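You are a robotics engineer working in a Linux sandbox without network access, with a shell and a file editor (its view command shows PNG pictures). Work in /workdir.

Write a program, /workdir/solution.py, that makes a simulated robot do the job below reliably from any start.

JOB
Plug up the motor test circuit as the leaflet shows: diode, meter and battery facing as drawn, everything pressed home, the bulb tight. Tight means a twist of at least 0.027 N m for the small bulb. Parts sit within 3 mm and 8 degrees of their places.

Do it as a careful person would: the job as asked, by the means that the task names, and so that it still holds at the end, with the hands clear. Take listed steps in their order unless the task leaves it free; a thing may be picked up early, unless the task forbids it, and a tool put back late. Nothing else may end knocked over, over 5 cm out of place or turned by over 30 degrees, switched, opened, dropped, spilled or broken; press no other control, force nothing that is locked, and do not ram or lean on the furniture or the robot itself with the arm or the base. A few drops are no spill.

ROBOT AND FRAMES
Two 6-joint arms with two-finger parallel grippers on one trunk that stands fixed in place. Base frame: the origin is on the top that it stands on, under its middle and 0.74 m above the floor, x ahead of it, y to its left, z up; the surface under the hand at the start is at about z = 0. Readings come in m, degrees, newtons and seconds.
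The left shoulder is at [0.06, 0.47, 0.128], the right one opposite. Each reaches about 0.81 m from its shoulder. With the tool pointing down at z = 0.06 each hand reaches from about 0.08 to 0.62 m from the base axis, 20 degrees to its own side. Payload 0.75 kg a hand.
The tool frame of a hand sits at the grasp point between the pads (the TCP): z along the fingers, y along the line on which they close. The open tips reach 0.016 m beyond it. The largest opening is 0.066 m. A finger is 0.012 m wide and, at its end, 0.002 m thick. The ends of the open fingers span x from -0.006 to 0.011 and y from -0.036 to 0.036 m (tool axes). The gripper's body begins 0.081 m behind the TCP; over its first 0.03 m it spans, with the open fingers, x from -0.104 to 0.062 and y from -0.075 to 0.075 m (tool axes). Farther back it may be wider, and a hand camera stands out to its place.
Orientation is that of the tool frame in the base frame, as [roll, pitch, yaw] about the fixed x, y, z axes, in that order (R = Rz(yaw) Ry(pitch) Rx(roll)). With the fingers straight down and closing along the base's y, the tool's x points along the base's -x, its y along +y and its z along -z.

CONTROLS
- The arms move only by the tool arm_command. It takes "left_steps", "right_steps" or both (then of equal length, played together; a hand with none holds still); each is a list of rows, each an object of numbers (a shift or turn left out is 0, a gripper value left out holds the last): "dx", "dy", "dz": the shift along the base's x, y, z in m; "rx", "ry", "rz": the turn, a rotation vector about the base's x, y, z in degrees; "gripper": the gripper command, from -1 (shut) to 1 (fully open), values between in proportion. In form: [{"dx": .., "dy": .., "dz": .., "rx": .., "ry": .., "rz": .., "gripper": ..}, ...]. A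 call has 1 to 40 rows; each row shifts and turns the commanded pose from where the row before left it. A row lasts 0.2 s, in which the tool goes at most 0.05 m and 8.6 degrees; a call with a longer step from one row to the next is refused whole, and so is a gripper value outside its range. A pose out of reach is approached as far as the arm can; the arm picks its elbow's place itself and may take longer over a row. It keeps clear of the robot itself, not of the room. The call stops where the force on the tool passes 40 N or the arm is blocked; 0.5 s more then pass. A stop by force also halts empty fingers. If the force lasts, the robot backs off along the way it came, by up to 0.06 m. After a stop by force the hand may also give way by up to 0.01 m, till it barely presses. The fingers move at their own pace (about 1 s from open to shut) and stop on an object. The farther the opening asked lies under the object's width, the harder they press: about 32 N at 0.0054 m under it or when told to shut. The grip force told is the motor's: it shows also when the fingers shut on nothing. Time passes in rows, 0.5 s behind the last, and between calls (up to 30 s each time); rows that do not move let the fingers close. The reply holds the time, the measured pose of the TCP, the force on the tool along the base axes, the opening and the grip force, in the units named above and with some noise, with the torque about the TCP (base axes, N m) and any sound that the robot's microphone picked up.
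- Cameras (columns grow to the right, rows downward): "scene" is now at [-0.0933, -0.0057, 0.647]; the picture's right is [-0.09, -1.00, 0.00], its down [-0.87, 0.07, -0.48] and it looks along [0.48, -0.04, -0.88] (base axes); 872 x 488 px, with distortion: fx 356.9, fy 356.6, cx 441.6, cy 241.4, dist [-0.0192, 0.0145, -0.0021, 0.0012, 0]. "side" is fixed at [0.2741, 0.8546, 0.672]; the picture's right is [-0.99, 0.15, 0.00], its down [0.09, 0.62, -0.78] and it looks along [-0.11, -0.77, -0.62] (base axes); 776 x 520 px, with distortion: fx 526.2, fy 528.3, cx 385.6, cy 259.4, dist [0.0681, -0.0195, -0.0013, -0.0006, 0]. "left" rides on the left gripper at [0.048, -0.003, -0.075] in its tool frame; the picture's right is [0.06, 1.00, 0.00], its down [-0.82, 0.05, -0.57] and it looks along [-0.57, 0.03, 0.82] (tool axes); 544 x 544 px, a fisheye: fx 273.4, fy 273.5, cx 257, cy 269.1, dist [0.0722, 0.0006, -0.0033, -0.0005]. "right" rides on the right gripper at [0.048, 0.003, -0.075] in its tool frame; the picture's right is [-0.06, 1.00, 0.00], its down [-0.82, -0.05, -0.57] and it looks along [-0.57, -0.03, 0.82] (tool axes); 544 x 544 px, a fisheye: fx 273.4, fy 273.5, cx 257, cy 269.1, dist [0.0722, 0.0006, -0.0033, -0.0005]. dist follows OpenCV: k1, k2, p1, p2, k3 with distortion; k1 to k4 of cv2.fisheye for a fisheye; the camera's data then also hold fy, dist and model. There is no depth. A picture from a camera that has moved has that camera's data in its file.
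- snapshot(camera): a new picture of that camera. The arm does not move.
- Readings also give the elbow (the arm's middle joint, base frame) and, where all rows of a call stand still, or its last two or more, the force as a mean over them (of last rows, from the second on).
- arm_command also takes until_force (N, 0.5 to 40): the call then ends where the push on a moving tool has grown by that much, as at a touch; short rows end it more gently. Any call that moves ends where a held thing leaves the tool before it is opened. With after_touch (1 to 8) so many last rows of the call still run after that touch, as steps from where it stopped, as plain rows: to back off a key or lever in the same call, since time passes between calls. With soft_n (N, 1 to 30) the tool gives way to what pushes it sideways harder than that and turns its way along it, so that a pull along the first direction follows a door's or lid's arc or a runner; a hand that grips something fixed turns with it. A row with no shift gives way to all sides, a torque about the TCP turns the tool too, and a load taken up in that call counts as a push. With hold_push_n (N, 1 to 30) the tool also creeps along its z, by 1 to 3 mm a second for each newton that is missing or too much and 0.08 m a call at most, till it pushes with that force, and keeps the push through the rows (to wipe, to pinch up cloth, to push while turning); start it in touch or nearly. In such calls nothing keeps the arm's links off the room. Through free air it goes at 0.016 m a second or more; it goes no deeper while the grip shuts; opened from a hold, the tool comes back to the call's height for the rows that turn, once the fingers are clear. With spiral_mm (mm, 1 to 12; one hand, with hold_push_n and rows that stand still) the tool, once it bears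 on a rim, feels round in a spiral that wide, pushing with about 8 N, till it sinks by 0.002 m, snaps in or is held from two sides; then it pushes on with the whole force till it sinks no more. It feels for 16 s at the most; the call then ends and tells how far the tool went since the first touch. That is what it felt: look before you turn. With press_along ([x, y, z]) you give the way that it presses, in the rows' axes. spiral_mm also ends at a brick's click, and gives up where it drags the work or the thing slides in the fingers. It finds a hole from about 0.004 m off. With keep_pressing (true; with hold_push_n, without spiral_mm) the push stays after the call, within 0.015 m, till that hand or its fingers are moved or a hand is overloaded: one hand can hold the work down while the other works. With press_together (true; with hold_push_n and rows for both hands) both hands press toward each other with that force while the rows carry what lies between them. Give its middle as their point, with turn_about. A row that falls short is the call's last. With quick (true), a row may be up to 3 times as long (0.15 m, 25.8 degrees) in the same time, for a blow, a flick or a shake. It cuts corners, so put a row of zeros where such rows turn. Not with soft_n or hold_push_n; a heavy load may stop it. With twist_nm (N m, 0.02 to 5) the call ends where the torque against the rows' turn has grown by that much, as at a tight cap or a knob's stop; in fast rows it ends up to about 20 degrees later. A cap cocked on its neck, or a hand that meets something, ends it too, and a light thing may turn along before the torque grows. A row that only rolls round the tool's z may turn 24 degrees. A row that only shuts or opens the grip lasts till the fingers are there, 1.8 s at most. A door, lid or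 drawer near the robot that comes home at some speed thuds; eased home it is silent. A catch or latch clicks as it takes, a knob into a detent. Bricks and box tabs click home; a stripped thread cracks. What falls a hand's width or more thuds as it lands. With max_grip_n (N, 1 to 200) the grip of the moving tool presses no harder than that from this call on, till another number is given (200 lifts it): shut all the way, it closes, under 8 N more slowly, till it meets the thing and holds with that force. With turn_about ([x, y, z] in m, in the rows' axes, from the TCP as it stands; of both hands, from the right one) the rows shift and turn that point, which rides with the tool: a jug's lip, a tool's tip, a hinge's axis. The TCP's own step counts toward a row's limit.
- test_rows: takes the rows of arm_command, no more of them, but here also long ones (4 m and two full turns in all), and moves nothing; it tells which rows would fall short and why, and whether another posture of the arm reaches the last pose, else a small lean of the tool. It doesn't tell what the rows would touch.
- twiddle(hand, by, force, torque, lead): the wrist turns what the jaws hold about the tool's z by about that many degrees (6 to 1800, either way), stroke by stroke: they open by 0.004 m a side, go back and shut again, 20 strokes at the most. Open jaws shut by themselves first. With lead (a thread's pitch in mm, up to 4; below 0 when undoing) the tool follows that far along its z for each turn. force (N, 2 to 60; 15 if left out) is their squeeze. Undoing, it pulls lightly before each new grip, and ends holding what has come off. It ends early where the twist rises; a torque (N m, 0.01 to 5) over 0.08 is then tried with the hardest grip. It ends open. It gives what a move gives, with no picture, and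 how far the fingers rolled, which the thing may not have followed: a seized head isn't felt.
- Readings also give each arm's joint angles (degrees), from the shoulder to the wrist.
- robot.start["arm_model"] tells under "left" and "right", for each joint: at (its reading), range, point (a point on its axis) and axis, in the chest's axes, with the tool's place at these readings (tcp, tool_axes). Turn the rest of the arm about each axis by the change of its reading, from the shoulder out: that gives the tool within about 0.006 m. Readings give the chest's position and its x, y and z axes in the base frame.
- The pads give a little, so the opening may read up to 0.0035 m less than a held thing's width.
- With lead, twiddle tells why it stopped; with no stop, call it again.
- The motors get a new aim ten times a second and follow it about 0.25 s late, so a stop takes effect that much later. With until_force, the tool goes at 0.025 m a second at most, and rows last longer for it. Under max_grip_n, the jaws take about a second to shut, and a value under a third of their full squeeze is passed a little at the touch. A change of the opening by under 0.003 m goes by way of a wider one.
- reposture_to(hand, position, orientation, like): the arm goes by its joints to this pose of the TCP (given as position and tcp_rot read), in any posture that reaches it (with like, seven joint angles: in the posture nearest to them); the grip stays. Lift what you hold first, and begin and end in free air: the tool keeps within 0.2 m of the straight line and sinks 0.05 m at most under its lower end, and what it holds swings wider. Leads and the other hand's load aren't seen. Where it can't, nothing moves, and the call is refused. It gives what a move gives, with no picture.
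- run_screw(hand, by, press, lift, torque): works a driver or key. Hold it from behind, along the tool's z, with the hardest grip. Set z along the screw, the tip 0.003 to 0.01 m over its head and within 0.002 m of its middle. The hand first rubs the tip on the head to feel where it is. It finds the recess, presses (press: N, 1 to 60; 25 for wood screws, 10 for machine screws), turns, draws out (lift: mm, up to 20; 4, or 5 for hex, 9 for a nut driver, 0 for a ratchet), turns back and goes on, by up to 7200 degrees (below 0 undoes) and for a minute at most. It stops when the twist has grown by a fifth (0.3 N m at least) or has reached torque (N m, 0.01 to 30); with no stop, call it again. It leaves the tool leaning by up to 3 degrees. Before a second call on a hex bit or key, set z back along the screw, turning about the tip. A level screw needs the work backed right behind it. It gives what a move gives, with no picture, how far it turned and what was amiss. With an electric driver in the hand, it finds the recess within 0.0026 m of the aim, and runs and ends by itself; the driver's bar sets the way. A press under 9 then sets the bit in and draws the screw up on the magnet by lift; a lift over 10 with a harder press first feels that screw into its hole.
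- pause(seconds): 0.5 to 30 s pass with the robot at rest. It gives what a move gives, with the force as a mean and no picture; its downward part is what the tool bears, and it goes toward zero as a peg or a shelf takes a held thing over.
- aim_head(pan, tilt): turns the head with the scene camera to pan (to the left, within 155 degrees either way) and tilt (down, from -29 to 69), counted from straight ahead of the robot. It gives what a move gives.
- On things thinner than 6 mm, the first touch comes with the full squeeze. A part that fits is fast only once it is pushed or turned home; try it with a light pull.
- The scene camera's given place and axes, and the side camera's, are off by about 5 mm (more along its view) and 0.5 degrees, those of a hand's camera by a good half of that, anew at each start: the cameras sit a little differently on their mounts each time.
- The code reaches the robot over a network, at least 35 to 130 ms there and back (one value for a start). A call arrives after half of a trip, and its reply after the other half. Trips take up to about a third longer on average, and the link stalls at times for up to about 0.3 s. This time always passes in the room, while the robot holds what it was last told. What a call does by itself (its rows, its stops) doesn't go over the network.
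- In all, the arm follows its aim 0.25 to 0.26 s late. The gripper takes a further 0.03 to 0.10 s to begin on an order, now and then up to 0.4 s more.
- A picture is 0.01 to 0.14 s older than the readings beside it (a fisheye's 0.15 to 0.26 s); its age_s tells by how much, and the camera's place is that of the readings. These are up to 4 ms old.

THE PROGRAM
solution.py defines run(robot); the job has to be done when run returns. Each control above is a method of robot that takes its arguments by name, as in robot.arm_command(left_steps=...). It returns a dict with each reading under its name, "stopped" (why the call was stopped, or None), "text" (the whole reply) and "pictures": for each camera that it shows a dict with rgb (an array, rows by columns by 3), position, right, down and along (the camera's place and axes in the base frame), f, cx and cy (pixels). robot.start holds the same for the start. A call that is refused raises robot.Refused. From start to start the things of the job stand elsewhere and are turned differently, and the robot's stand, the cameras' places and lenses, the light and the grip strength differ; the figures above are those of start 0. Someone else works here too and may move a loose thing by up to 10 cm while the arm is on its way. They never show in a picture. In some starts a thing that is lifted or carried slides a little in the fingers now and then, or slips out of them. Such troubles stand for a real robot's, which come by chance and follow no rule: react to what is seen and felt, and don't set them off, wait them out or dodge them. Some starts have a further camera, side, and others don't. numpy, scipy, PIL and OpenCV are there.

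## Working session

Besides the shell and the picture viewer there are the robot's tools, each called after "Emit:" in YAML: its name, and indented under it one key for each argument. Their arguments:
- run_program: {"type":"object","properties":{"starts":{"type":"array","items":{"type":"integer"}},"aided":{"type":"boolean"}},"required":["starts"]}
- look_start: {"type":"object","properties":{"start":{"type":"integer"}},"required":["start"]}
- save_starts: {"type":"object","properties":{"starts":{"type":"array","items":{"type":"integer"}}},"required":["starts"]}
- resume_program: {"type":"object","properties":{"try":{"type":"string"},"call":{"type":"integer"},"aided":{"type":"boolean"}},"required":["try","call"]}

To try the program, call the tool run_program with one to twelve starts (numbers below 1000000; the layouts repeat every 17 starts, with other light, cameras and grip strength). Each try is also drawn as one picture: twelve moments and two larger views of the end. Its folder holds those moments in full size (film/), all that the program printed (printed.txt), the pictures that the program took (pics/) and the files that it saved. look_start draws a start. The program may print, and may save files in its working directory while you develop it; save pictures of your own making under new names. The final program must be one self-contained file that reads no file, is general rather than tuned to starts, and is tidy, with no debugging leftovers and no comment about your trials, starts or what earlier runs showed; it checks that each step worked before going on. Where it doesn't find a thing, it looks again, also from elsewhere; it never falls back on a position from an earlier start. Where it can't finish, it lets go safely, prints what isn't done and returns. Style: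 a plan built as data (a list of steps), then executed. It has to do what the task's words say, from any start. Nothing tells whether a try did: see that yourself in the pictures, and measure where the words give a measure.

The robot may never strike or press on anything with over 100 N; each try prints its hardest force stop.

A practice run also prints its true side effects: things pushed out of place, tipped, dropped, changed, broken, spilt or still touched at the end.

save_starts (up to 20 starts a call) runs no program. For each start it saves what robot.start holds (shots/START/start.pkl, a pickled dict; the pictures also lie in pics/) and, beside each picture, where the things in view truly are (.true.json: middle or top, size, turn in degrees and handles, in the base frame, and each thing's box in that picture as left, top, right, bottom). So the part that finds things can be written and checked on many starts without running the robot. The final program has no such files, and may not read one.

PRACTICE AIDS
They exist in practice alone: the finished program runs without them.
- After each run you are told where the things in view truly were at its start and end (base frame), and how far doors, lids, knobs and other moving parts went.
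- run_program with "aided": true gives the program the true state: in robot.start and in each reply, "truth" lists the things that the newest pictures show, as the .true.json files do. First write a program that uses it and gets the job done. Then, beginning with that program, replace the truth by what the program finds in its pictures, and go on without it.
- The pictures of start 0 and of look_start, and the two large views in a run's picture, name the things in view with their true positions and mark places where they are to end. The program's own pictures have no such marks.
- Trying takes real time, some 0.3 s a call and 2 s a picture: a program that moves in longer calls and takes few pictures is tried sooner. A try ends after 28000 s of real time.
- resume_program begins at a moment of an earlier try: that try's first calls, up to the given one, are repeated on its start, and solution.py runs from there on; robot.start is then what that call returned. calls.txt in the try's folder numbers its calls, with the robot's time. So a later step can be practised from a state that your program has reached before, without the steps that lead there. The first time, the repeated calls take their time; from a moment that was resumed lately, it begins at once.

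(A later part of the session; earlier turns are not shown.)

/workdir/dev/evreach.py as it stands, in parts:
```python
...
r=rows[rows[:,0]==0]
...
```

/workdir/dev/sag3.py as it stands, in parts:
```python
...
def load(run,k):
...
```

```bash
cd /workdir/dev; cat src/80_job.py; cat trace.py; cat t1.py; cat build.py; cat sheet.py
```

```text
# ---------------------------------------------------------------- handling

# For a left hand: the tool's place in mm, and its turns about x, y and z in degrees.
CALIBRATION_VIEWS = [(20, 80, 160, 0, 0, 0), (-20, 70, 130, 0, 0, -80), (0, 50, 130, 0, 0, -150),
                     (-30, 40, 150, -50, 0, -90), (-20, 110, 140, 10, -25, -30), (30, 110, 140, 0, 25, 0)]
SURVEY_VIEWS = [(80, 250, 170, 0, 0, 0), (80, 400, 170, 0, 0, 0), (-80, 360, 170, 0, 0, 0), (-100, 180, 170, 0, 0, 0)]


def mirrored_view(arm, x, y, z, roll, pitch, yaw):
    return shift(np.array([x, -arm.side * y, z]) * MM) @ about(X, -arm.side * roll * DEG) @ about(Y, pitch * DEG) \
        @ about(Z, -arm.side * yaw * DEG) @ DOWN


def firmness(frame, shifts, turns):
    """The firmness of a belief with these spreads, in mm and degrees, along the axes of a frame."""
    axes = np.kron(np.eye(2), frame[:3, :3])
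    return axes @ np.diag(1 / np.r_[np.multiply(shifts, MM), np.multiply(turns, DEG)] ** 2) @ axes.T


def believable(fit):
    return fit.score > 40 and fit.share > 0.4


def squared_up(kind, place):
    """The same pose, but for a round part with its x axis level."""
    return place if kind.symmetry else place @ about(Z, np.arctan2(-place[2, 0], place[2, 1]))


class Worker:
    """Finds, picks up, passes and sets down parts."""

    def __init__(self, robot):
        self.rig = Rig(robot)
        self.arms = self.rig.arms
        self.space = None

    @property
    def holder(self):
        return next((arm for arm in self.arms if arm.load), None)

    def scene_view(self, pan, tilt):
        self.rig.call("aim_head", pan=pan, tilt=tilt)
        picture = self.rig.robot.snapshot(camera="scene")["pictures"]["scene"]
        return View(picture, given_camera(picture), [200] * 3)

    def calibrate(self):
        """Finds the board and calibrates both arms on it."""
        for arm in self.arms:
            self.rig.follow(arm, [arm.joints_for(parking(arm))])
        for pan, tilt in ((0, 62), (20, 55), (-20, 55), (0, 45)):
            bench = find_board(self.scene_view(pan, tilt))
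            if bench is not None:
                break
        else:
            raise Setback("the board is not to be seen")
        self.stand = inverse(bench)
        self.space = Space(self.rig, inverse(bench))
        calibrations = [Calibration(arm, inverse(bench)) for arm in self.arms]
        self.survey = []
        for arm, calibration in zip(self.arms, calibrations):
            views = []
            for spec in CALIBRATION_VIEWS:
                if np.isfinite(arm.strain(mirrored_view(arm, *spec))):
                    self.space.travel(arm, mirrored_view(arm, *spec))
                    view, points, pixels = registered(roughly_registered(self.rig.look(arm)), (8 * MM, 4 * MM, 1.5 * MM), 30 * WOBBLE)
                    if len(points) >= 6:
                        calibration.add(arm.q, view, points, pixels)
                        views.append(view)
            if len(views) < 3:
                raise Setback(f"the {arm.hand} camera does not make out the board")
            arm.white = np.median(np.vstack([board_white(view) for view in views]), 0)
            for view in views:
                view.white = np.float32(arm.white)
            calibration.add(None, placed(views[0], arm.eye), *spot_fingertips(arm, views))
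            for spec in SURVEY_VIEWS:
                if np.isfinite(arm.strain(mirrored_view(arm, *spec))):
                    self.space.travel(arm, mirrored_view(arm, *spec))
                    view, points, pixels = registered(self.rig.look(arm), (5 * MM, 1.5 * MM), 6 * WOBBLE)
                    if len(points) >= 4:
                        calibration.add(arm.q, view, points, pixels)
                    views.append(view)
            self.survey += views
            self.space.park(arm)

    def close_views(self, point):
        """Two close views of a point, by the arm that is best placed for it."""
        (cost, tools), arm = min(((self.space.viewpoints(arm, point), arm) for arm in self.arms), key=lambda o: o[0][0])
        if not np.isfinite(cost):
            raise Setback("no camera can be brought near")
        self.rig.grip(arm, WIDEST)
        views = []
        for tool in tools:
            self.space.travel(arm, tool)
            views.append(self.rig.look(arm))
        return views

    def measure(self, part):
        """Looks closely at a loose part and sets its pose; gives the views."""
        views = self.close_views(part.core)
        fit = search_pose(part.kind, views, part.core)[0]
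        if not believable(fit):
            raise Setback(f"the {part.kind.name} is not where it was")
        part.place = squared_up(part.kind, fit.place)
        return views

    def refit(self, kind, views, place, firm):
        patches = [Patch(view, apply(place, kind.core), kind.reach) for view in views]
        return fit_edges(kind, patches, place, belief=(place, firm))

    def shut_on(self, arm, grasp, part):
        """Shuts the fingers on a part whose pose is known, and takes it as the load if it is between them."""
        self.rig.grip(arm, 0, part.kind.squeeze)
        if not grasp.width - 4.5 * MM < arm.opening < grasp.width + 2.5 * MM:
            raise Setback(f"the fingers missed the {part.kind.name}")
        place = inverse(arm.tool) @ part.place
        across = place[:3, :3] @ grasp.tool[:3, 1]
        contact = apply(place, grasp.contact)
        arm.load = Part(part.kind, shift(contact * [1, 0, 1]) @ pose(turn(np.cross(across, Y))) @ shift(-contact) @ place)
        arm.grasp = grasp

    def pick(self, part, hold, views):
        arm, rig = hold.arm, self.rig
        self.space.travel(arm, hold.tool @ shift(-45 * MM * Z))
        rig.grip(arm, hold.opening)
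        for view in views:
            view.slack = 1.2 * MM
        view = rig.look(arm)
        view.slack = 0.2 * MM
        fit = self.refit(part.kind, views + [view], part.place, firmness(np.eye(4), (3, 3, 0.7), (1, 1, 3)))
        if not believable(fit) or distance(fit.place, part.place) > 7 * MM:
            raise Setback(f"the {part.kind.name} has moved")
        part.place = hold.place = fit.place
        rig.approach(arm, hold.tool, hold.tool[:3, 2])
        self.shut_on(arm, hold.grasp, part)
        self.space.loose.remove(part)
        rig.glide(arm, shift(45 * MM * Z) @ arm.tool, 10 * MM)

    def measure_load(self, arm, views):
        """The pose of the part in this hand, from views of which the first is the hand's own."""
        kind = arm.load.kind
        tool = views[0].camera @ inverse(arm.eye)
        fit = self.refit(kind, views, tool @ arm.load.place, firmness(tool, (3, 1, 3), (2, 8, 2)))
        if not believable(fit):
            raise Setback(f"the {kind.name} is not in the hand as it was")
        return fit.place

    def pass_over(self, giver, hold):
        taker, rig = hold.arm, self.rig
        self.space.travel(giver, hold.place @ inverse(giver.load.place))
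        self.space.travel(taker, giver.tool @ giver.load.place @ hold.grasp.tool @ shift(-55 * MM * Z))
        rig.grip(taker, hold.opening)
        own, other = rig.look(giver), rig.look(taker)
        own.slack, other.slack = 0.2 * MM, 2.5 * MM
        giver.load.place = inverse(giver.tool) @ self.measure_load(giver, [own, other])
        for back in (25 * MM, 0):
            own.slack, other.slack = 2.0 * MM, 0.2 * MM
            place = giver.tool @ giver.load.place
            fit = self.refit(giver.load.kind, [own, other], place, firmness(place, (2.5, 2.5, 2.5), (1, 1, 1)))
            if not believable(fit):
                raise Setback(f"the {taker.hand} camera does not see the {giver.load.kind.name}")
            goal = fit.place @ hold.grasp.tool
            rig.approach(taker, goal, goal[:3, 2], (back,) if back else (10 * MM, 3 * MM, 0))
            if back:
                other = rig.look(taker)
        self.shut_on(taker, hold.grasp, Part(giver.load.kind, fit.place))
        giver.load = None
        rig.grip(giver, giver.grasp.width + 2 * PASS_GAPE)
        rig.glide(giver, giver.tool @ shift(-65 * MM * Z))


"""Dev instrumentation: logs calls and fits of a built solution module."""
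import os;os.environ['OPENBLAS_NUM_THREADS']='1'
import time,pickle,functools,traceback,sys
import numpy as np,cv2
cv2.setNumThreads(1)
np.set_printoptions(suppress=True,linewidth=220,precision=1)
S={'t':0,'n':0,'img':0,'robot':None,'truth':{}}
def log(*a):
    with open('trace.txt','a') as f:print('%3d %5.1f'%(S['n'],S['t']),*a,file=f)
def slim(m,v):
    import copy;w=copy.copy(v);w.rgb=cv2.imencode('.png',v.rgb)[1];return w
def draw(m,kind,place,view,n=260):
    c=m.apply(place,kind.body.middle);p=m.Patch(view,c,kind.body.radius-8e-3);im=(255*np.clip(p.light**.4545*.85,0,1)**.75).astype(np.uint8);f=n/im.shape[0];im=cv2.resize(im,(n,n),interpolation=cv2.INTER_CUBIC)
    o=m.Outline(kind.body,place,p,np.zeros(2),4)
    if len(o.points):
        for (u,v),r in zip((o.start+.5)*f-.5,o.rim):
            if 0<=u<n-1 and 0<=v<n-1:im[int(round(v)),int(round(u))]=(255,0,255) if r else(0,255,255)
    return im
def err(m,a,b,frame=None):
    R=np.eye(3) if frame is None else frame[:3,:3].T
    return '%s %s'%(R@(a-b)[:3,3]*1000,np.degrees(R@m.turn_vector(a@m.inverse(b))))
def show(m,tag,kind,place,views,text=''):
    S['img']+=1;ims=[draw(m,kind,place,v) for v in views];cv2.putText(ims[0],'%d %s %s'%(S['img'],tag,text),(2,12),0,.42,(255,0,0))
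    os.makedirs('f',exist_ok=True);cv2.imwrite('f/%03d.jpg'%S['img'],np.hstack(ims)[:,:,::-1]);return S['img']
def install(m):
    def wrap(owner,name):
        def deco(g):
            f=getattr(owner,name);setattr(owner,name,functools.wraps(f)(lambda *a,**k:g(f,*a,**k)))
        return deco
    @wrap(m.Rig,'call')
    def _(f,self,control,**k):
        r=f(self,control,**k);S['t']=r['time'];S['n']+=1;S['reply']=r
        with open('calls.pkl','ab') as g:pickle.dump((control,k,{a:b for a,b in r.items() if a not in('pictures','text','arm_model')}),g)
        extra=[l for l in r['text'].split('\n') if not l.startswith(('left_','right_','time','chest','head','truth')) and 'allow a turn' not in l and l.strip()]
        if extra or r['stopped']:log('   !',control,r['stopped'],[e[:260] for e in extra])
        return r
    @wrap(m.Rig,'look')
    def _(f,self,arm):
        v=f(self,arm);S['n']+=1;return v
    @wrap(m.Rig,'follow')
    def _(f,self,arm,c):
        f(self,arm,c);log('  follow',arm.hand,len(c),'q',np.degrees(arm.q).round(),'err',err(m,arm.tool,arm.tool_at(c[-1])))
    @wrap(m.Rig,'glide')
    def _(f,self,arm,g,*a,**k):
        d=m.distance(arm.tool,g);f(self,arm,g,*a,**k);log('  glide',arm.hand,'%.0f'%(d*1000),'err',err(m,arm.tool,g),'dq',np.round(np.degrees(arm.q-arm.joints_for(g)),2).tolist())
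    @wrap(m.Rig,'press')
    def _(f,self,arm,g,F,*a,**k):
        r=f(self,arm,g,F,*a,**k);log('  press',arm.hand,F,'z %.1f'%(arm.tool[2,3]*1000),'err',err(m,arm.tool,g),'F',arm.force,'open %.1f'%(arm.opening*1000));return r
    @wrap(m.Rig,'grip')
    def _(f,self,arm,o,*a,**k):
        T={x:x.tool for x in self.arms};f(self,arm,o,*a,**k);log('  grip',arm.hand,'%.1f -> %.1f'%(o*1000,arm.opening*1000),arm.squeeze,'moved',*[(x.tool-T[x])[:3,3]*1000 for x in self.arms])
    def keep(name,o):
        os.makedirs('d',exist_ok=True);pickle.dump(o,open('d/%03d_%s.pkl'%(S['img'],name),'wb'))
    @wrap(m,'search_pose')
    def _(f,kind,views,point,*a,**k):
        t=time.process_time();r=f(kind,views,point,*a,**k);b=r[0];i=show(m,'search',kind,b.place,views,'%d %.2f'%(b.score,b.share))
        log(' search #%d'%i,kind.name,'at',m.apply(b.place,kind.core)*1000,'tilt %.0f'%np.degrees(np.arccos(np.clip(b.place[2,2],-1,1))),'score',[int(max(x.score,-999)) for x in r[:4]],'share %.2f'%b.share,'cpu %.1f'%(time.process_time()-t))
        keep('search',(kind.name,[slim(m,v) for v in views],point,b.place));return r
    @wrap(m.Worker,'refit')
    def _(f,self,kind,views,place,firm,*a,**k):
        b=f(self,kind,views,place,firm,*a,**k);i=show(m,'refit',kind,b.place,views,'%d %.2f'%(max(b.score,-999),b.share))
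        log(' refit #%d'%i,kind.name,'moved',err(m,b.place@m.shift(kind.core),place@m.shift(kind.core)),'score %.0f share %.2f len %.0f'%(b.score,b.share,b.length))
        keep('refit',(kind.name,[slim(m,v) for v in views],place,firm,b.place));return b
    @wrap(m,'cheapest_route')
    def _(f,kind,arms,a,b,*x,**k):
        c,route=f(kind,arms,a,b,*x,**k)
        log(' route',kind.name,len(a),len(b),'cost %.1f'%c,' '.join('%s/w%d/l%d/c%.1f+%.1f/g%.1f'%(h.arm.hand[0],h.grasp.width*1000+.5,np.degrees(np.arccos(-h.tool[2,2]*.99999)),h.grasp.cost,h.cost,h.gape*1000) for h in route or []));return c,route
    @wrap(m,'registered')
    def _(f,view,*a,**k):
        r=f(view,*a,**k);c=r[1].mean(0) if len(r[1]) else np.zeros(3);log('  registered',len(r[1]),(m.apply(r[0].camera@m.inverse(view.camera),c)-c)*1000);return r
    old=m.Setback.__init__
    def init(self,*a):old(self,*a);log('SETBACK',*a)
    m.Setback.__init__=init
import sys; sys.path.insert(0,'/workdir/dev')
import importlib.util
sp=importlib.util.spec_from_file_location('trace_dev','/workdir/dev/trace.py');tr=importlib.util.module_from_spec(sp);sp.loader.exec_module(tr)
import sol;from sol import *
import pickle,traceback,time
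tr.install(sol);log=tr.log
from sol import *
KIND={'link plug':LINK,'diode plug':DIODE,'resistor plug':RESISTOR,'fuse plug':FUSE,'current meter':METER,'bulb holder':HOLDER,'speed control':CONTROL,'motor plug':MOTOR,'battery plug':BATTERY,'small bulb':BULB,'control knob':KNOB,'test propeller':PROPELLER}
FITS=pickle.load(open('/workdir/data/fits.pkl','rb'));NAME={k.name:k for k in KIND.values()}
SEAT=[(LINK,0,3),(LINK,1,0),(LINK,1,3),(LINK,2,2),(DIODE,0,2),(RESISTOR,1,2),(METER,0,0),(HOLDER,1,1),(CONTROL,2,3),(FUSE,2,1),(MOTOR,0,1),(BATTERY,2,0)]
def layout(robot):
    p=robot.start['left_position']
    return min(range(17),key=lambda k:np.linalg.norm(np.subtract(pickle.load(open(f'/workdir/shots/{k}/start.pkl','rb'))['left_position'],p)))
def put(w,hold,off):
    arm,rig,sp=hold.arm,w.rig,w.space;kind=arm.load.kind;goal=hold.place;watcher=rig.other(arm)
    sp.travel(arm,shift(0.04*Z)@goal@inverse(arm.load.place))
    busy=joined([hand_solid(arm.opening).at(T) for T in(arm.tool,shift(-.02*Z)@arm.tool,shift(-.04*Z)@arm.tool)]+[LIMB.at(arm.base@arm.links(arm.q+arm.offsets)[1])])
    T=sp.watchpoint(watcher,goal[:3,3]+.015*Z,busy)
    if T is not None:rig.grip(watcher,WIDEST);sp.travel(watcher,T)
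    else:log('no watchpoint')
    for h in(0.018,None):
        views=[registered(rig.look(a),(3*MM,1.5*MM),3*WOBBLE)[0] for a in([arm,watcher] if T is not None else[arm])]
        views[0].slack=.15*MM;views[-1].slack=.3*MM;tool=views[0].camera@inverse(arm.eye)
        own=w.measure_load(arm,views[:1]);place=w.measure_load(arm,views);tip=shift(-.0138*Z)
        log(' own-two at tips',tr.err(sol,own@tip,place@tip),' two vs goal',tr.err(sol,place@tip,goal))
        arm.load.place=inverse(tool)@own;bias=arm.tool@inverse(tool);target=bias@shift(off)@goal@inverse(arm.load.place)
        if h is None:break
        rig.approach(arm,target,-Z,(h+.008,h+.003,h))
    F=0;height=lambda:(arm.tool-target)[2,3]
    rig.glide(arm,shift(.015*Z)@target)
    r=rig.call('arm_command',**{arm.hand+'_steps':[{'dx':0}]},hold_push_n=14,spiral_mm=3,press_along=[0,0,-1]);arm.aim=arm.q
    log(' spiral off',off*1000,tr.err(sol,arm.tool,target),arm.force)
    rig.call('pause',seconds=1);log(' after',tr.err(sol,arm.tool,target),arm.force)
    if T is not None:
        v=registered(rig.look(watcher),(3*MM,1.5*MM),3*WOBBLE)[0];tr.show(sol,'pressed',kind,goal,[v])
    rig.relax(arm)
    if height()>.008:
        log('MISSED');rig.glide(arm,shift(.03*Z)@target);return False
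    arm.load=None;rig.grip(arm,hold.opening);rig.glide(arm,arm.tool@shift(-.045*Z))
    views=[registered(rig.look(a),(3*MM,1.5*MM),3*WOBBLE)[0] for a in([arm,watcher] if T is not None else[arm])]
    w.refit(kind,views,goal,firmness(goal,(1,1,3),(3,3,1)));sp.seated.append(Part(kind,goal))
    if T is not None:rig.glide(watcher,shift(.03*Z)@watcher.tool@shift(-.04*Z))
    return True
def run(robot):
    t0=time.time();k=layout(robot);w=Worker(robot)
    try:
        w.calibrate();sp=w.space;sp.loose=[Part(NAME[f['name']],f['place']) for f in FITS if f['k']==k]
        for n,(kind,i,j) in enumerate(TODO(k)):
            log('=====',kind.name,'cpu %.0f wall %.0f'%(time.process_time(),time.time()-t0));goal=shift(SOCKETS[i,j])@about(Z,np.pi/2 if kind is DIODE else -np.pi/2);goals=goal@about(Z,np.arange(kind.symmetry)*np.pi)
            p=min([p for p in sp.loose if p.kind is kind],key=lambda p:abs(p.core[1]+goal[1,3]*3));views=w.measure(p);G=grasps_of(kind)
            c,route=sol.cheapest_route(kind,w.arms,bench_holds(w.arms,G,[p.place],sp.obstacles([p])),bench_holds(w.arms,G,goals,sp.obstacles([p])),sp.skyline())
            if route is None:continue
            w.pick(p,route[0],views)
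            for hold in route[1:-1]:w.pass_over(w.holder,hold)
            if not put(w,route[-1],OFF[n]) and not put(w,route[-1],0*Z):break
    except Exception:log(traceback.format_exc());print(traceback.format_exc()[-600:])
    print('cpu',time.process_time(),'wall',time.time()-t0)
TODO=lambda k:[SEAT[i] for i in {0:[3,4,6,8],1:[4,6,11,5],2:[1,9,10,7]}[k]]
OFF=np.array([[0,0,0],[1.5,0,0],[0,2,0],[-1.8,1.8,0]])*MM
import glob,sys
src=''.join(open(f).read() for f in sorted(glob.glob('/workdir/dev/src/*.py'))).rstrip()+'\n'
open('/workdir/dev/sol.py','w').write(src)
if len(sys.argv)>1:open('/workdir/solution.py','w').write(src)
import sys,glob,cv2,numpy as np
# sheet.py RUN first last [width]
fs=[f for f in sorted(glob.glob(f'/workdir/runs/{sys.argv[1]}/f/*.jpg')) if int(sys.argv[2])<=int(f[-7:-4])<=int(sys.argv[3])]
W=1560;rows=[[]]
for f in fs:
    im=cv2.imread(f)
    if sum(i.shape[1] for i in rows[-1])+im.shape[1]>W:rows.append([])
    rows[-1].append(im)
cv2.imwrite('/workdir/v/a.png',np.vstack([np.pad(np.hstack(r),((0,0),(0,W-sum(i.shape[1] for i in r)),(0,0))) for r in rows]))
```

View /workdir/start0/pics/000_scene.png

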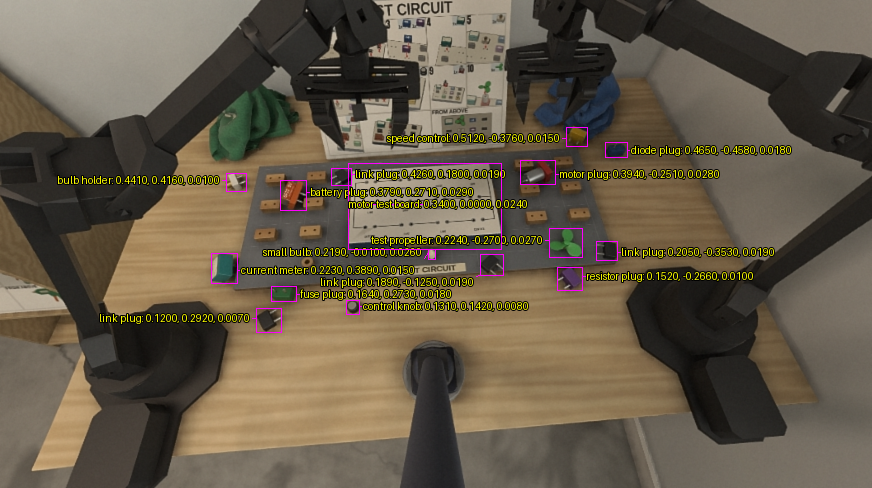

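```bash
cd /workdir; ls; ls dev v runs | head -120; cat shots/0/pics/*scene*.true.json | python3 -c "
import json,sys
d=json.load(sys.stdin)
for t in (d if isinstance(d,list) else d.get('things',d)): print(json.dumps(t)[:260])
"; cat dev/evsv2.py dev/sv.py
```

```text
data
dev
pics
runs
shots
solution.py
start0
v
dev:
__pycache__
basic.py
bd0.py
boot.py
build.py
cal0.py
cal1.py
cam0.py
crops.py
dbg.py
drv.py
ds.py
ev1.py
evcal.py
evcal2.py
evcal3.py
evplan.py
evreach.py
evsv.py
evsv2.py
idle.py
kin.py
resid.py
sag.py
sag2.py
sag3.py
sag4.py
sheet.py
sol.py
src
stiff.py
sv.py
t1.py
t2.py
t3.py
tips.py
trace.py
x.py

runs:
002_start1
003_start0
004_start0
005_start0
005_start3
006_start0
006_start1
006_start2
006_start3
006_start4
006_start5
007_start10
007_start11
007_start12
007_start13
007_start14
007_start15
007_start16
007_start6
007_start7
007_start8
007_start9
008_start0
008_start3
008_start7
009_start0
009_start1
010_start0
010_start1
010_start2
011_start0
012_start17
012_start18
012_start19
012_start20
012_start21
012_start22
012_start23
012_start24
012_start25

v:
a.png
b.png
c.png
leaf.png
m0.png
m1.png
m2.png
p_battery_plug.png
p_bulb_holder.png
p_control_knob.png
p_current_meter.png
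p_diode_plug.png
p_fuse_plug.png
p_link_plug.png
p_motor_plug.png
p_resistor_plug.png
p_small_bulb.png
p_speed_control.png
p_test_propeller.png
{"name": "link plug", "centre": [0.12, 0.292, 0.007], "size": [0.032, 0.014, 0.036], "yaw": -149.0, "tilt": 90, "foot_top_z": [0.0, 0.014], "box": [256, 308, 281, 332]}
{"name": "current meter", "centre": [0.223, 0.389, 0.015], "size": [0.046, 0.034, 0.038], "yaw": 9.0, "tilt": 41, "foot_top_z": [-0.011, 0.04], "box": [211, 253, 237, 283]}
{"name": "bulb holder", "centre": [0.441, 0.416, 0.01], "size": [0.036, 0.02, 0.04], "yaw": -153.0, "tilt": 90, "foot_top_z": [0.0, 0.02], "box": [226, 173, 246, 191]}
{"name": "link plug", "centre": [0.426, 0.18, 0.019], "size": [0.032, 0.014, 0.036], "yaw": -147.0, "tilt": 90, "foot_top_z": [0.012, 0.026], "box": [331, 168, 351, 185]}
{"name": "fuse plug", "centre": [0.164, 0.273, 0.018], "size": [0.036, 0.02, 0.036], "yaw": 84.0, "tilt": 180, "foot_top_z": [0.0, 0.036], "box": [271, 286, 296, 301]}
{"name": "battery plug", "centre": [0.379, 0.271, 0.029], "size": [0.056, 0.03, 0.043], "yaw": -12.0, "tilt": 60, "foot_top_z": [0.005, 0.052], "box": [280, 180, 306, 210]}
{"name": "diode plug", "centre": [0.465, -0.458, 0.018], "size": [0.036, 0.02, 0.036], "yaw": 93.0, "tilt": 180, "foot_top_z": [0.0, 0.036], "box": [605, 142, 627, 157]}
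{"name": "link plug", "centre": [0.189, -0.125, 0.019], "size": [0.032, 0.014, 0.036], "yaw": 131.0, "tilt": 90, "foot_top_z": [0.012, 0.026], "box": [480, 254, 503, 275]}
{"name": "resistor plug", "centre": [0.152, -0.266, 0.01], "size": [0.036, 0.02, 0.036], "yaw": -154.0, "tilt": 90, "foot_top_z": [0.0, 0.02], "box": [557, 267, 582, 290]}
{"name": "motor plug", "centre": [0.394, -0.251, 0.028], "size": [0.038, 0.034, 0.08], "yaw": 22.0, "tilt": 95, "foot_top_z": [0.008, 0.048], "box": [520, 160, 555, 184]}
{"name": "link plug", "centre": [0.205, -0.353, 0.019], "size": [0.032, 0.014, 0.036], "yaw": -14.0, "tilt": 90, "foot_top_z": [0.012, 0.026], "box": [596, 241, 617, 260]}
{"name": "speed control", "centre": [0.512, -0.376, 0.015], "size": [0.036, 0.03, 0.046], "yaw": -127.0, "tilt": 90, "foot_top_z": [0.0, 0.03], "box": [566, 127, 587, 146]}
{"name": "small bulb", "centre": [0.219, -0.01, 0.026], "size": [0.015, 0.015, 0.028], "yaw": -97.0, "tilt": 0, "foot_top_z": [0.012, 0.041], "box": [428, 249, 435, 259]}
{"name": "control knob", "centre": [0.131, 0.142, 0.008], "size": [0.022, 0.022, 0.015], "yaw": -17.0, "tilt": 0, "foot_top_z": [0.0, 0.015], "box": [346, 300, 359, 314]}
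{"name": "test propeller", "centre": [0.224, -0.27, 0.027], "size": [0.058, 0.062, 0.01], "yaw": -90.0, "tilt": 0, "foot_top_z": [0.022, 0.033], "box": [549, 228, 582, 257]}
{"name": "motor test board", "centre": [0.34, 0.0, 0.024], "size": [0.3, 0.18, 0.024], "yaw": -90.0, "tilt": 0, "foot_top_z": [0.012, 0.036], "box": [348, 163, 501, 249]}
from sv import *
from multiprocessing import Pool
ORDER=[METER,CONTROL,RESISTOR,BATTERY,MOTOR,PROPELLER,FUSE,DIODE,HOLDER,BULB,LINK,KNOB]
def best_views(views,p):
    c=[np.linalg.norm(v.eye-p)/v.focus[0]/max(unit(v.eye-p)[2],.1)**.5+(0 if v.shows(p+lattice([-.015,.015],[-.015,.015],[0])).all() else 1) for v in views]
    return [views[i] for i in np.argsort(c)[:2] if c[i]<1]
def rough(kind,views,point,spread=12*MM):
    body,core=kind.body,kind.core;patches=[Patch(v,point,kind.reach) for v in views];steps=np.arange(-spread,spread+MM,3*MM);lowest=np.min(body.corners@kind.resting[:,2].T,0);level=[]
    for floor in floors_near(point):
        places=np.c_[point[:2]-(kind.resting@core)[:,:2],floor-lowest];level.append(best_shifts(kind,patches,kind.resting,places,lattice(steps,steps,[0])))
    R,P,s=map(np.concatenate,zip(*level));fits=[fit_edges(kind,patches,st,COARSE[1:]+FINE[:1]) for st in distinct(kind,R,P,s,2)]
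    return s.max(),max(fits,key=lambda f:f.score)
def one(n):
    d=survey(n);F=joined([STANDS.at(d['stand']),Body(BACKDROP.pieces[0])]);out=[];views=d['hand']+[d['scene'][0][1]]
    for v in views:v.slack=2*MM
    views[-1].slack=8*MM
    S=Survey(views);known=[]
    for kind in ORDER:
        P,sc=S.spots(kind);T=[p for p in d['true'] if p.kind is kind];others=[p for p in known if p.kind is not kind]
        keep=np.all([F.gaps(P*[1,1,0]+4*MM*Z)>3*MM,P[:,0]<.24]+[p.solid.gaps(P)>8*MM for p in others],0);P,sc=P[keep][:24],sc[keep][:24];known+=T
        if kind not in(HOLDER,BULB,LINK,KNOB):continue
        t=time.process_time();r=[]
        for p,s in zip(P,sc):
            V=best_views(views,p)
            if not V:continue
            q,f=rough(kind,V,p);near=min(d['true'],key=lambda x:np.linalg.norm((x.core-p)[:2]));tag=near.kind.name[:3].upper() if np.linalg.norm((near.core-p)[:2])<.022 else ''
            r.append((f.score,q,s,tag,len(V),f.share))
        r.sort(reverse=True);out.append('%d %-4s %.0fs '%(n,kind.name[-4:],time.process_time()-t)+' '.join('%s%.0f/%.0f/%.1f'%(x[3],max(x[0],-99),x[1],x[2]) for x in r[:7]))
    return out
if __name__=='__main__':
    for o in Pool(2).imap(one,eval(sys.argv[1])):print('\n'.join(o))
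from ds import *
import glob
FITS=pickle.load(open('/workdir/data/fits.pkl','rb'));NAME={k.name:k for k in KIND.values()}
def survey(n):
    d=pickle.load(open(glob.glob(f'/workdir/runs/*_start{n}/survey.pkl')[0],'rb'))
    for v in d['hand']+[s for _,s in d['scene']]:v.rgb=cv2.imdecode(v.rgb,1)
    for _,v in d['scene']:v.camera=d['stand']@v.camera;v.blockers=d['arms']
    w=np.median(board_white(d['scene'][0][1]),0)
    for _,v in d['scene']:v.white=np.float32(w)
    d['true']=[Part(NAME[f['name']],f['place']) for f in FITS if f['k']==n%17];return d
if __name__=='__main__':
    d=survey(int(sys.argv[1]));P=level_grid(.02*Z,.28,.56,1.5*MM)[::-1,::-1];ims=[]
    for views in(d['hand'],[d['scene'][i][1] for i in(0,1,2)]):
        W=[v.grid_shows(P,4)/np.linalg.norm(P-v.eye,axis=-1)**12+1e-9 for v in views]
        ims.append(np.clip(sum(v.colours(P)*w[...,None] for v,w in zip(views,W))/sum(W)[...,None]*230,0,255).astype(np.uint8))
    for i in(0,1):ims.append(cv2.resize(d['scene'][i][1].rgb,ims[0].shape[1::-1]))
    grid(ims,2,'a.png')
```

View /workdir/v/leaf.png

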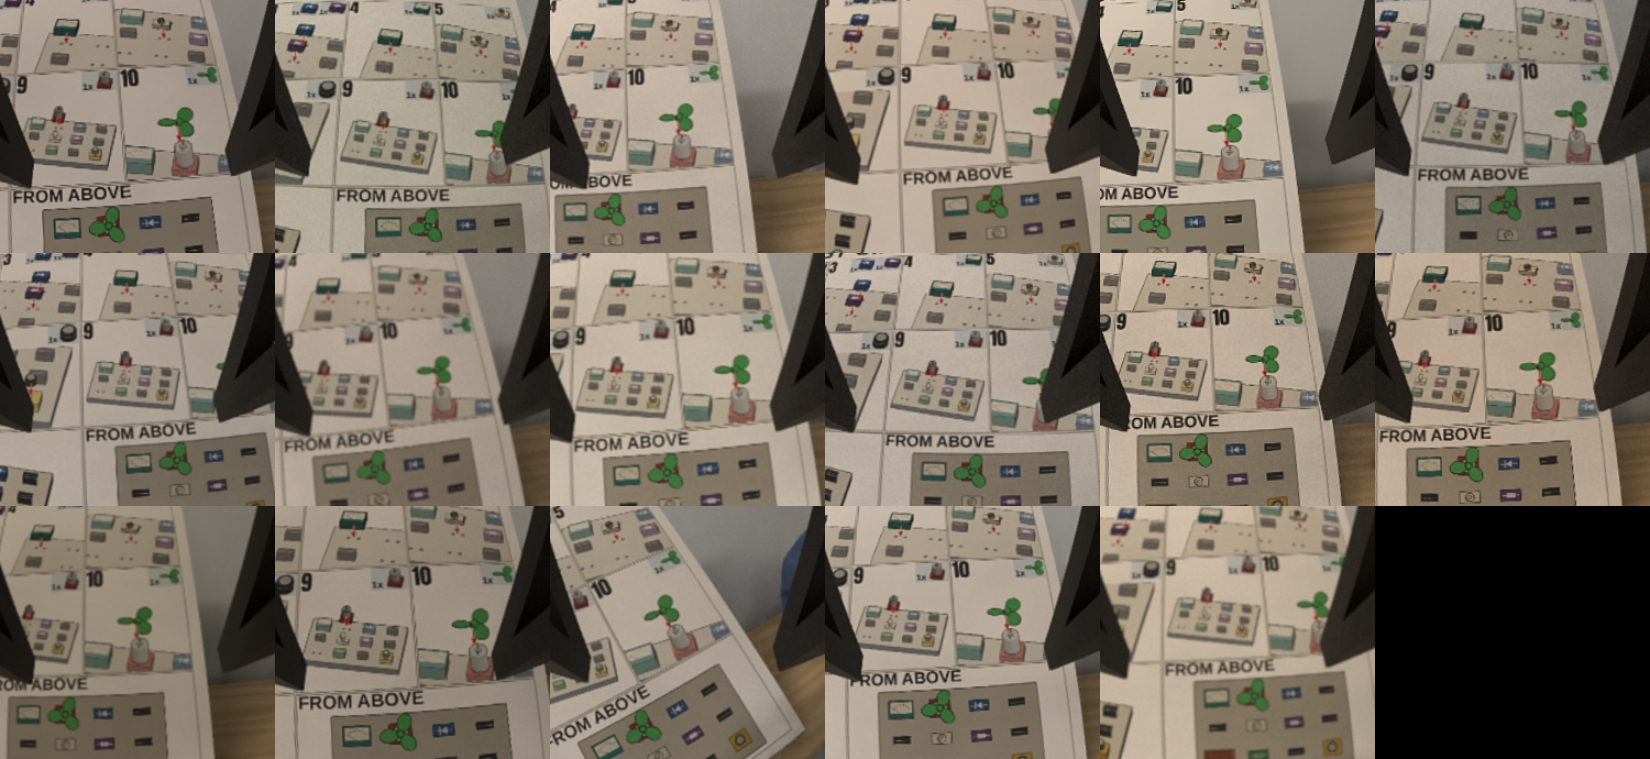

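```bash
cd /workdir/dev; cat evplan.py dbg.py ds.py t3.py | cut -c1-260; python3 -c "
import json
d=json.load(open('/workdir/start0/pics/000_scene.json'));print(json.dumps(d)[:600])"
```

```text
from ds import *
from multiprocessing import Pool
FITS=pickle.load(open('/workdir/data/fits.pkl','rb'))
NAME={k.name:k for k in KIND.values()}
SEAT=[(LINK,0,3),(LINK,1,0),(LINK,1,3),(LINK,2,2),(DIODE,0,2),(RESISTOR,1,2),(METER,0,0),(HOLDER,1,1),(CONTROL,2,3),(FUSE,2,1),(MOTOR,0,1),(BATTERY,2,0)]
class R:pass
def one(k):
    st=pickle.load(open(f'/workdir/shots/{k}/start.pkl','rb'));O=pickle.load(open(f'/workdir/data/s{k}.pkl','rb'))[0]['O']
    r=R();r.start=st;rig=Rig(r);stand=shift([-O[0,3],-O[1,3],0])
    for a in rig.arms:a.base=stand
    sp=Space(rig,stand);sp.loose=[Part(NAME[f['name']],f['place']) for f in FITS if f['k']==k];out=[]
    for kind,i,j in SEAT:
        goal=shift(SOCKETS[i,j])@about(Z,np.pi/2 if kind is DIODE else -np.pi/2)
        P=[p for p in sp.loose if p.kind is kind]
        if P:
            p=min(P,key=lambda p:abs(p.core[1]+goal[1,3]*3));t0=time.process_time();G=grasps_of(kind);t1=time.process_time()
            a=bench_holds(rig.arms,G,[p.place],sp.obstacles([p]));b=bench_holds(rig.arms,G,goal@about(Z,np.arange(kind.symmetry)*np.pi),sp.obstacles([p]));t2=time.process_time()
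            c,route=cheapest_route(kind,rig.arms,a,b,sp.skyline());t3=time.process_time()
            s='%2d %-13s G%4d a%3d b%3d tilt%4d cost %.1f t %.1f %.1f %.1f '%(k,kind.name,len(G),len(a),len(b),np.degrees(np.arccos(p.place[2,2])),c,t1-t0,t2-t1,t3-t2)
            if route:s+=' '.join('%s/w%d/l%d/c%.1f+%.1f'%(h.arm.hand[0],h.grasp.width*1000+.5,np.degrees(np.arccos(-h.tool[2,2]*.99999)),h.grasp.cost,h.cost) for h in route)
            out.append(s);sp.loose.remove(p)
        sp.seated.append(Part(kind,goal))
    return out
if __name__=='__main__':
    for o in Pool(2).imap(one,eval(sys.argv[1])):print('\n'.join(o))
from ds import *
class R:pass
def setup(k):
    st=pickle.load(open(f'/workdir/shots/{k}/start.pkl','rb'));O=pickle.load(open(f'/workdir/data/s{k}.pkl','rb'))[0]['O']
    r=R();r.start=st;rig=Rig(r);stand=shift([-O[0,3],-O[1,3],0])
    for a in rig.arms:a.base=stand;a.q=a.aim=a.joints_for(parking(a))
    return rig,Space(rig,stand)
if __name__=='__main__':
  for k in(0,1):
    rig,sp=setup(k)
    for arm in rig.arms:
      for (i,j) in((0,0),(0,3),(1,1),(2,0),(2,3)):
        for yaw in(0,90):
            T=shift(SOCKETS[i,j]+.06*Z)@about(Z,arm.side*yaw*DEG)@DOWN
            if not np.isfinite(arm.strain(T)):continue
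            q=arm.joints_for(T);busy=joined([hand_solid(.03).at(shift(-d*Z)@T) for d in(0,.02,.04)]+[LIMB.at(arm.base@arm.links(q)[1])]);t=time.process_time()
            w=rig.other(arm);W=sp.watchpoint(w,SOCKETS[i,j]+.015*Z,busy)
            print(k,arm.hand,i,j,yaw,None if W is None else((W@w.eye)[:3,3]-SOCKETS[i,j],W[:3,2],W[:3,0]),'%.2f'%(time.process_time()-t))
import os;os.environ['OPENBLAS_NUM_THREADS']='1'
import pickle,time,sys
from sol import *
cv2.setNumThreads(1)
np.set_printoptions(suppress=True,linewidth=200,precision=3)
KIND={'link plug':LINK,'diode plug':DIODE,'resistor plug':RESISTOR,'fuse plug':FUSE,'current meter':METER,'bulb holder':HOLDER,'speed control':CONTROL,'motor plug':MOTOR,'battery plug':BATTERY,'small bulb':BULB,'control knob':KNOB,'test propeller':PROPELLER}
OPEN=finger_solid(WIDEST)
def load(k):
    L=pickle.load(open(f'/workdir/data/s{k}.pkl','rb'));O=L[0]['O'];B=shift([-O[0,3],-O[1,3],0]);white={}
    Q=np.c_[lattice(np.arange(-.08,.08,.01),np.arange(-.14,.14,.01))];Q=np.c_[Q,np.full(len(Q),.036)]
    for v in L:
        v['pic']['rgb']=cv2.imdecode(v['pic']['rgb'],1);h=v['cam']
        v['view']=w=View(v['pic'],B@v['C'],[1,1,1],[] if h=='scene' else [OPEN.at(B@v['tool'])])
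        if v['tag'] in('board','scene'):white.setdefault(h,[]).append(sample(w.rgb,w.pixels(Q[w.shows(Q)])))
    for v in L:v['view'].white=np.float32(np.median(np.vstack(white[v['cam']]),0))
    parts=[]
    for v in L:
        if v['tag'][0]=='part':
            t=v['tag'][1]
            if not parts or parts[-1]['t']['centre']!=t['centre']:parts.append(dict(t=t,kind=KIND[t['name']],c=apply(B,np.array(t['centre'])),views=[],k=k,i=len(parts)))
            parts[-1]['views'].append(v['view'])
    return L,parts
def draw(kind,place,view,n=200,size=None,centre=None,gamma=.75):
    c=apply(place,kind.body.middle) if centre is None else centre
    p=Patch(view,c,size or kind.body.radius-12*MM);im=(255*np.clip(p.light**.4545*.85,0,1)**gamma).astype(np.uint8);f=n/im.shape[0];im=cv2.resize(im,(n,n),interpolation=cv2.INTER_CUBIC)
    o=Outline(kind.body,place,p,np.zeros(2),4)
    if len(o.points):
        for (u,v),r in zip((o.start+.5)*f-.5,o.rim):
            if 0<=u<n-1 and 0<=v<n-1:im[int(round(v)),int(round(u))]=(255,0,255) if r else(0,255,255)
    return im
def grid(a,k,f):
    a=list(a)
    while len(a)%k:a.append(a[0]*0)
    cv2.imwrite('/workdir/v/'+f,np.vstack([np.hstack(a[i:i+k]) for i in range(0,len(a),k)])[:,:,::-1])
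def label(im,s):cv2.putText(im,s,(2,12),0,.42,(255,0,0));return im
import sys; sys.path.insert(0,'/workdir/dev')
import importlib.util
sp=importlib.util.spec_from_file_location('trace_dev','/workdir/dev/trace.py');tr=importlib.util.module_from_spec(sp);sp.loader.exec_module(tr)
import sol;from sol import *
import pickle,traceback,time
tr.install(sol);log=tr.log
def run(robot):
    w=Worker(robot);w.calibrate();scenes=[]
    for pan,tilt in((0,66),(45,60),(-45,60),(0,45),(80,66),(-80,66)):scenes.append(((pan,tilt),tr.slim(sol,w.scene_view(pan,tilt))))
    pickle.dump(dict(hand=[tr.slim(sol,v) for v in w.survey],scene=scenes,bases=[a.base for a in w.arms],stand=w.stand,arms=[a.solid(a.q) for a in w.arms],truth=tr.S['reply'].get('truth')),open('survey.pkl','wb'))
    rng=np.random.default_rng(int(abs(robot.start['left_position'][0])*1e4));out=[]
    arm=w.arms[rng.integers(2)]
    while len(out)<110:
        if rng.random()<.75:a=rng.uniform(-1.7,.6)*-arm.side;p=arm.shoulder*[1,1,0]+rng.uniform(.1,.26)*np.array([np.cos(a),np.sin(a),0])
        else:a=rng.uniform(-1.5,1.5);p=rng.uniform(.08,.2)*np.array([np.cos(a),np.sin(a),0])
        T=shift(p+rng.uniform(.01,.1)*Z)@pose(turn(np.r_[rng.normal(size=2)*.3,0]))@about(Z,rng.uniform(-np.pi,np.pi))@DOWN;q=arm.solve(T)
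        if np.any(q<LOWEST)or np.any(q>HIGHEST):continue
        up=arm.solve(shift(.15*Z+.05*X)@T);P=[arm.command(arm.aim)]+[arm.links(arm.q+s*(up-arm.q))[2] for s in(.25,.5,.75,1)]+[T]
        rows=[dict(zip(("dx","dy","dz","rx","ry","rz"),np.r_[b[:3,3]-a[:3,3],turn_vector(b@inverse(a))/DEG].tolist())) for a,b in zip(P,P[1:])]
        try:r=robot.test_rows(**{arm.hand+'_steps':rows})['text']
        except Exception as e:r='EXC '+str(e)
        out.append((arm.hand,T,q,r))
    pickle.dump(out,open('reach.pkl','wb'))
{"position": [-0.0933, -0.0057, 0.647], "right": [-0.0855, -0.9963, 0.0], "down": [-0.8732, 0.0749, -0.4815], "along": [0.4797, -0.0412, -0.8764], "f": 356.9, "cx": 441.6, "cy": 241.4, "fy": 356.6, "dist": [-0.0192, 0.0145, -0.0021, 0.0012, 0], "model": "radial", "age_s": 0.11}
```

```bash
cd /workdir/dev; cat evreach.py | cut -c1-240; grep -h "snap" ../runs/011_start0/trace.txt | head -3 | cut -c1-700; python3 - <<'E'
import pickle
f=open('/workdir/runs/011_start0/calls.pkl','rb')
while True:
    try:c,k,r=pickle.load(f)
    except EOFError:break
    if k.get('spiral_mm'):print(r.keys(),{a:r[a] for a in r if not a.startswith(('left','right','chest','truth'))});break
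import numpy as np
F=pickle.load(open('/workdir/data/fits.pkl','rb'));P=np.array([f['place'][:3,3] for f in F]);print(len(P),P.min(0),P.max(0));print(np.percentile(P[:,0],[1,5,50,95,99]))
E
sed -n 1,60p ../runs/011_start0/trace.txt | cut -c1-200 | tail -25
```

```text
from dbg import *
import glob
R=[r for f in glob.glob('/workdir/runs/012_*/reach.pkl') for r in pickle.load(open(f,'rb'))]
rig,sp=setup(0);A={a.hand:a for a in rig.arms};rows=[]
for hand,T,q,text in R:
    if 'every row' not in text and not('row 5:' in text and 'body' in text and 'row 4' not in text and 'row 3' not in text):continue
    a=A[hand];P=apply(T,PALM.cloud);Fi=apply(T,finger_cloud(WIDEST));up=a.links(q)[0]
    g=lambda P,c,top:np.hypot(np.linalg.norm(P[:,:2]-c,axis=1),np.maximum(P[:,2]-top,0)).min()*1000
    near=np.linalg.norm(T[:2,3])<.21
    rows.append((near,'every row' in text,g(P,[0,0],1) if near else g(P,a.shoulder[:2],.165),g(Fi,[0,0],1) if near else g(Fi,a.shoulder[:2],.165),LIMB.at(up).gaps(P).min()*1000,np.degrees(q[2]),np.degrees(q[4])))
rows=np.array(rows)
for near in(0,1):
    r=rows[rows[:,0]==near];print('pole' if near else 'base',len(r))
    for c,n in((2,'palm'),(3,'fing'),(4,'upper'),(5,'q3')):print('  ',n,'ok',np.percentile(r[r[:,1]==1,c],[0,1,5,20,50,99]).round(),'bad',np.percentile(r[r[:,1]==0,c],[1,50,80,95,99,100]).round())
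r=rows[rows[:,0]==0]
for lo in range(90,170,10):
    k=(r[:,2]>=lo)&(r[:,2]<lo+10);print(lo,k.sum(),(r[k,1]==0).sum())grep: ../runs/011_start0/trace.txt: No such file or directory
Traceback (most recent call last):
  File "<stdin>", line 2, in <module>
FileNotFoundError: [Errno 2] No such file or directory: '/workdir/runs/011_start0/calls.pkl'
sed: can't read ../runs/011_start0/trace.txt: No such file or directory
```

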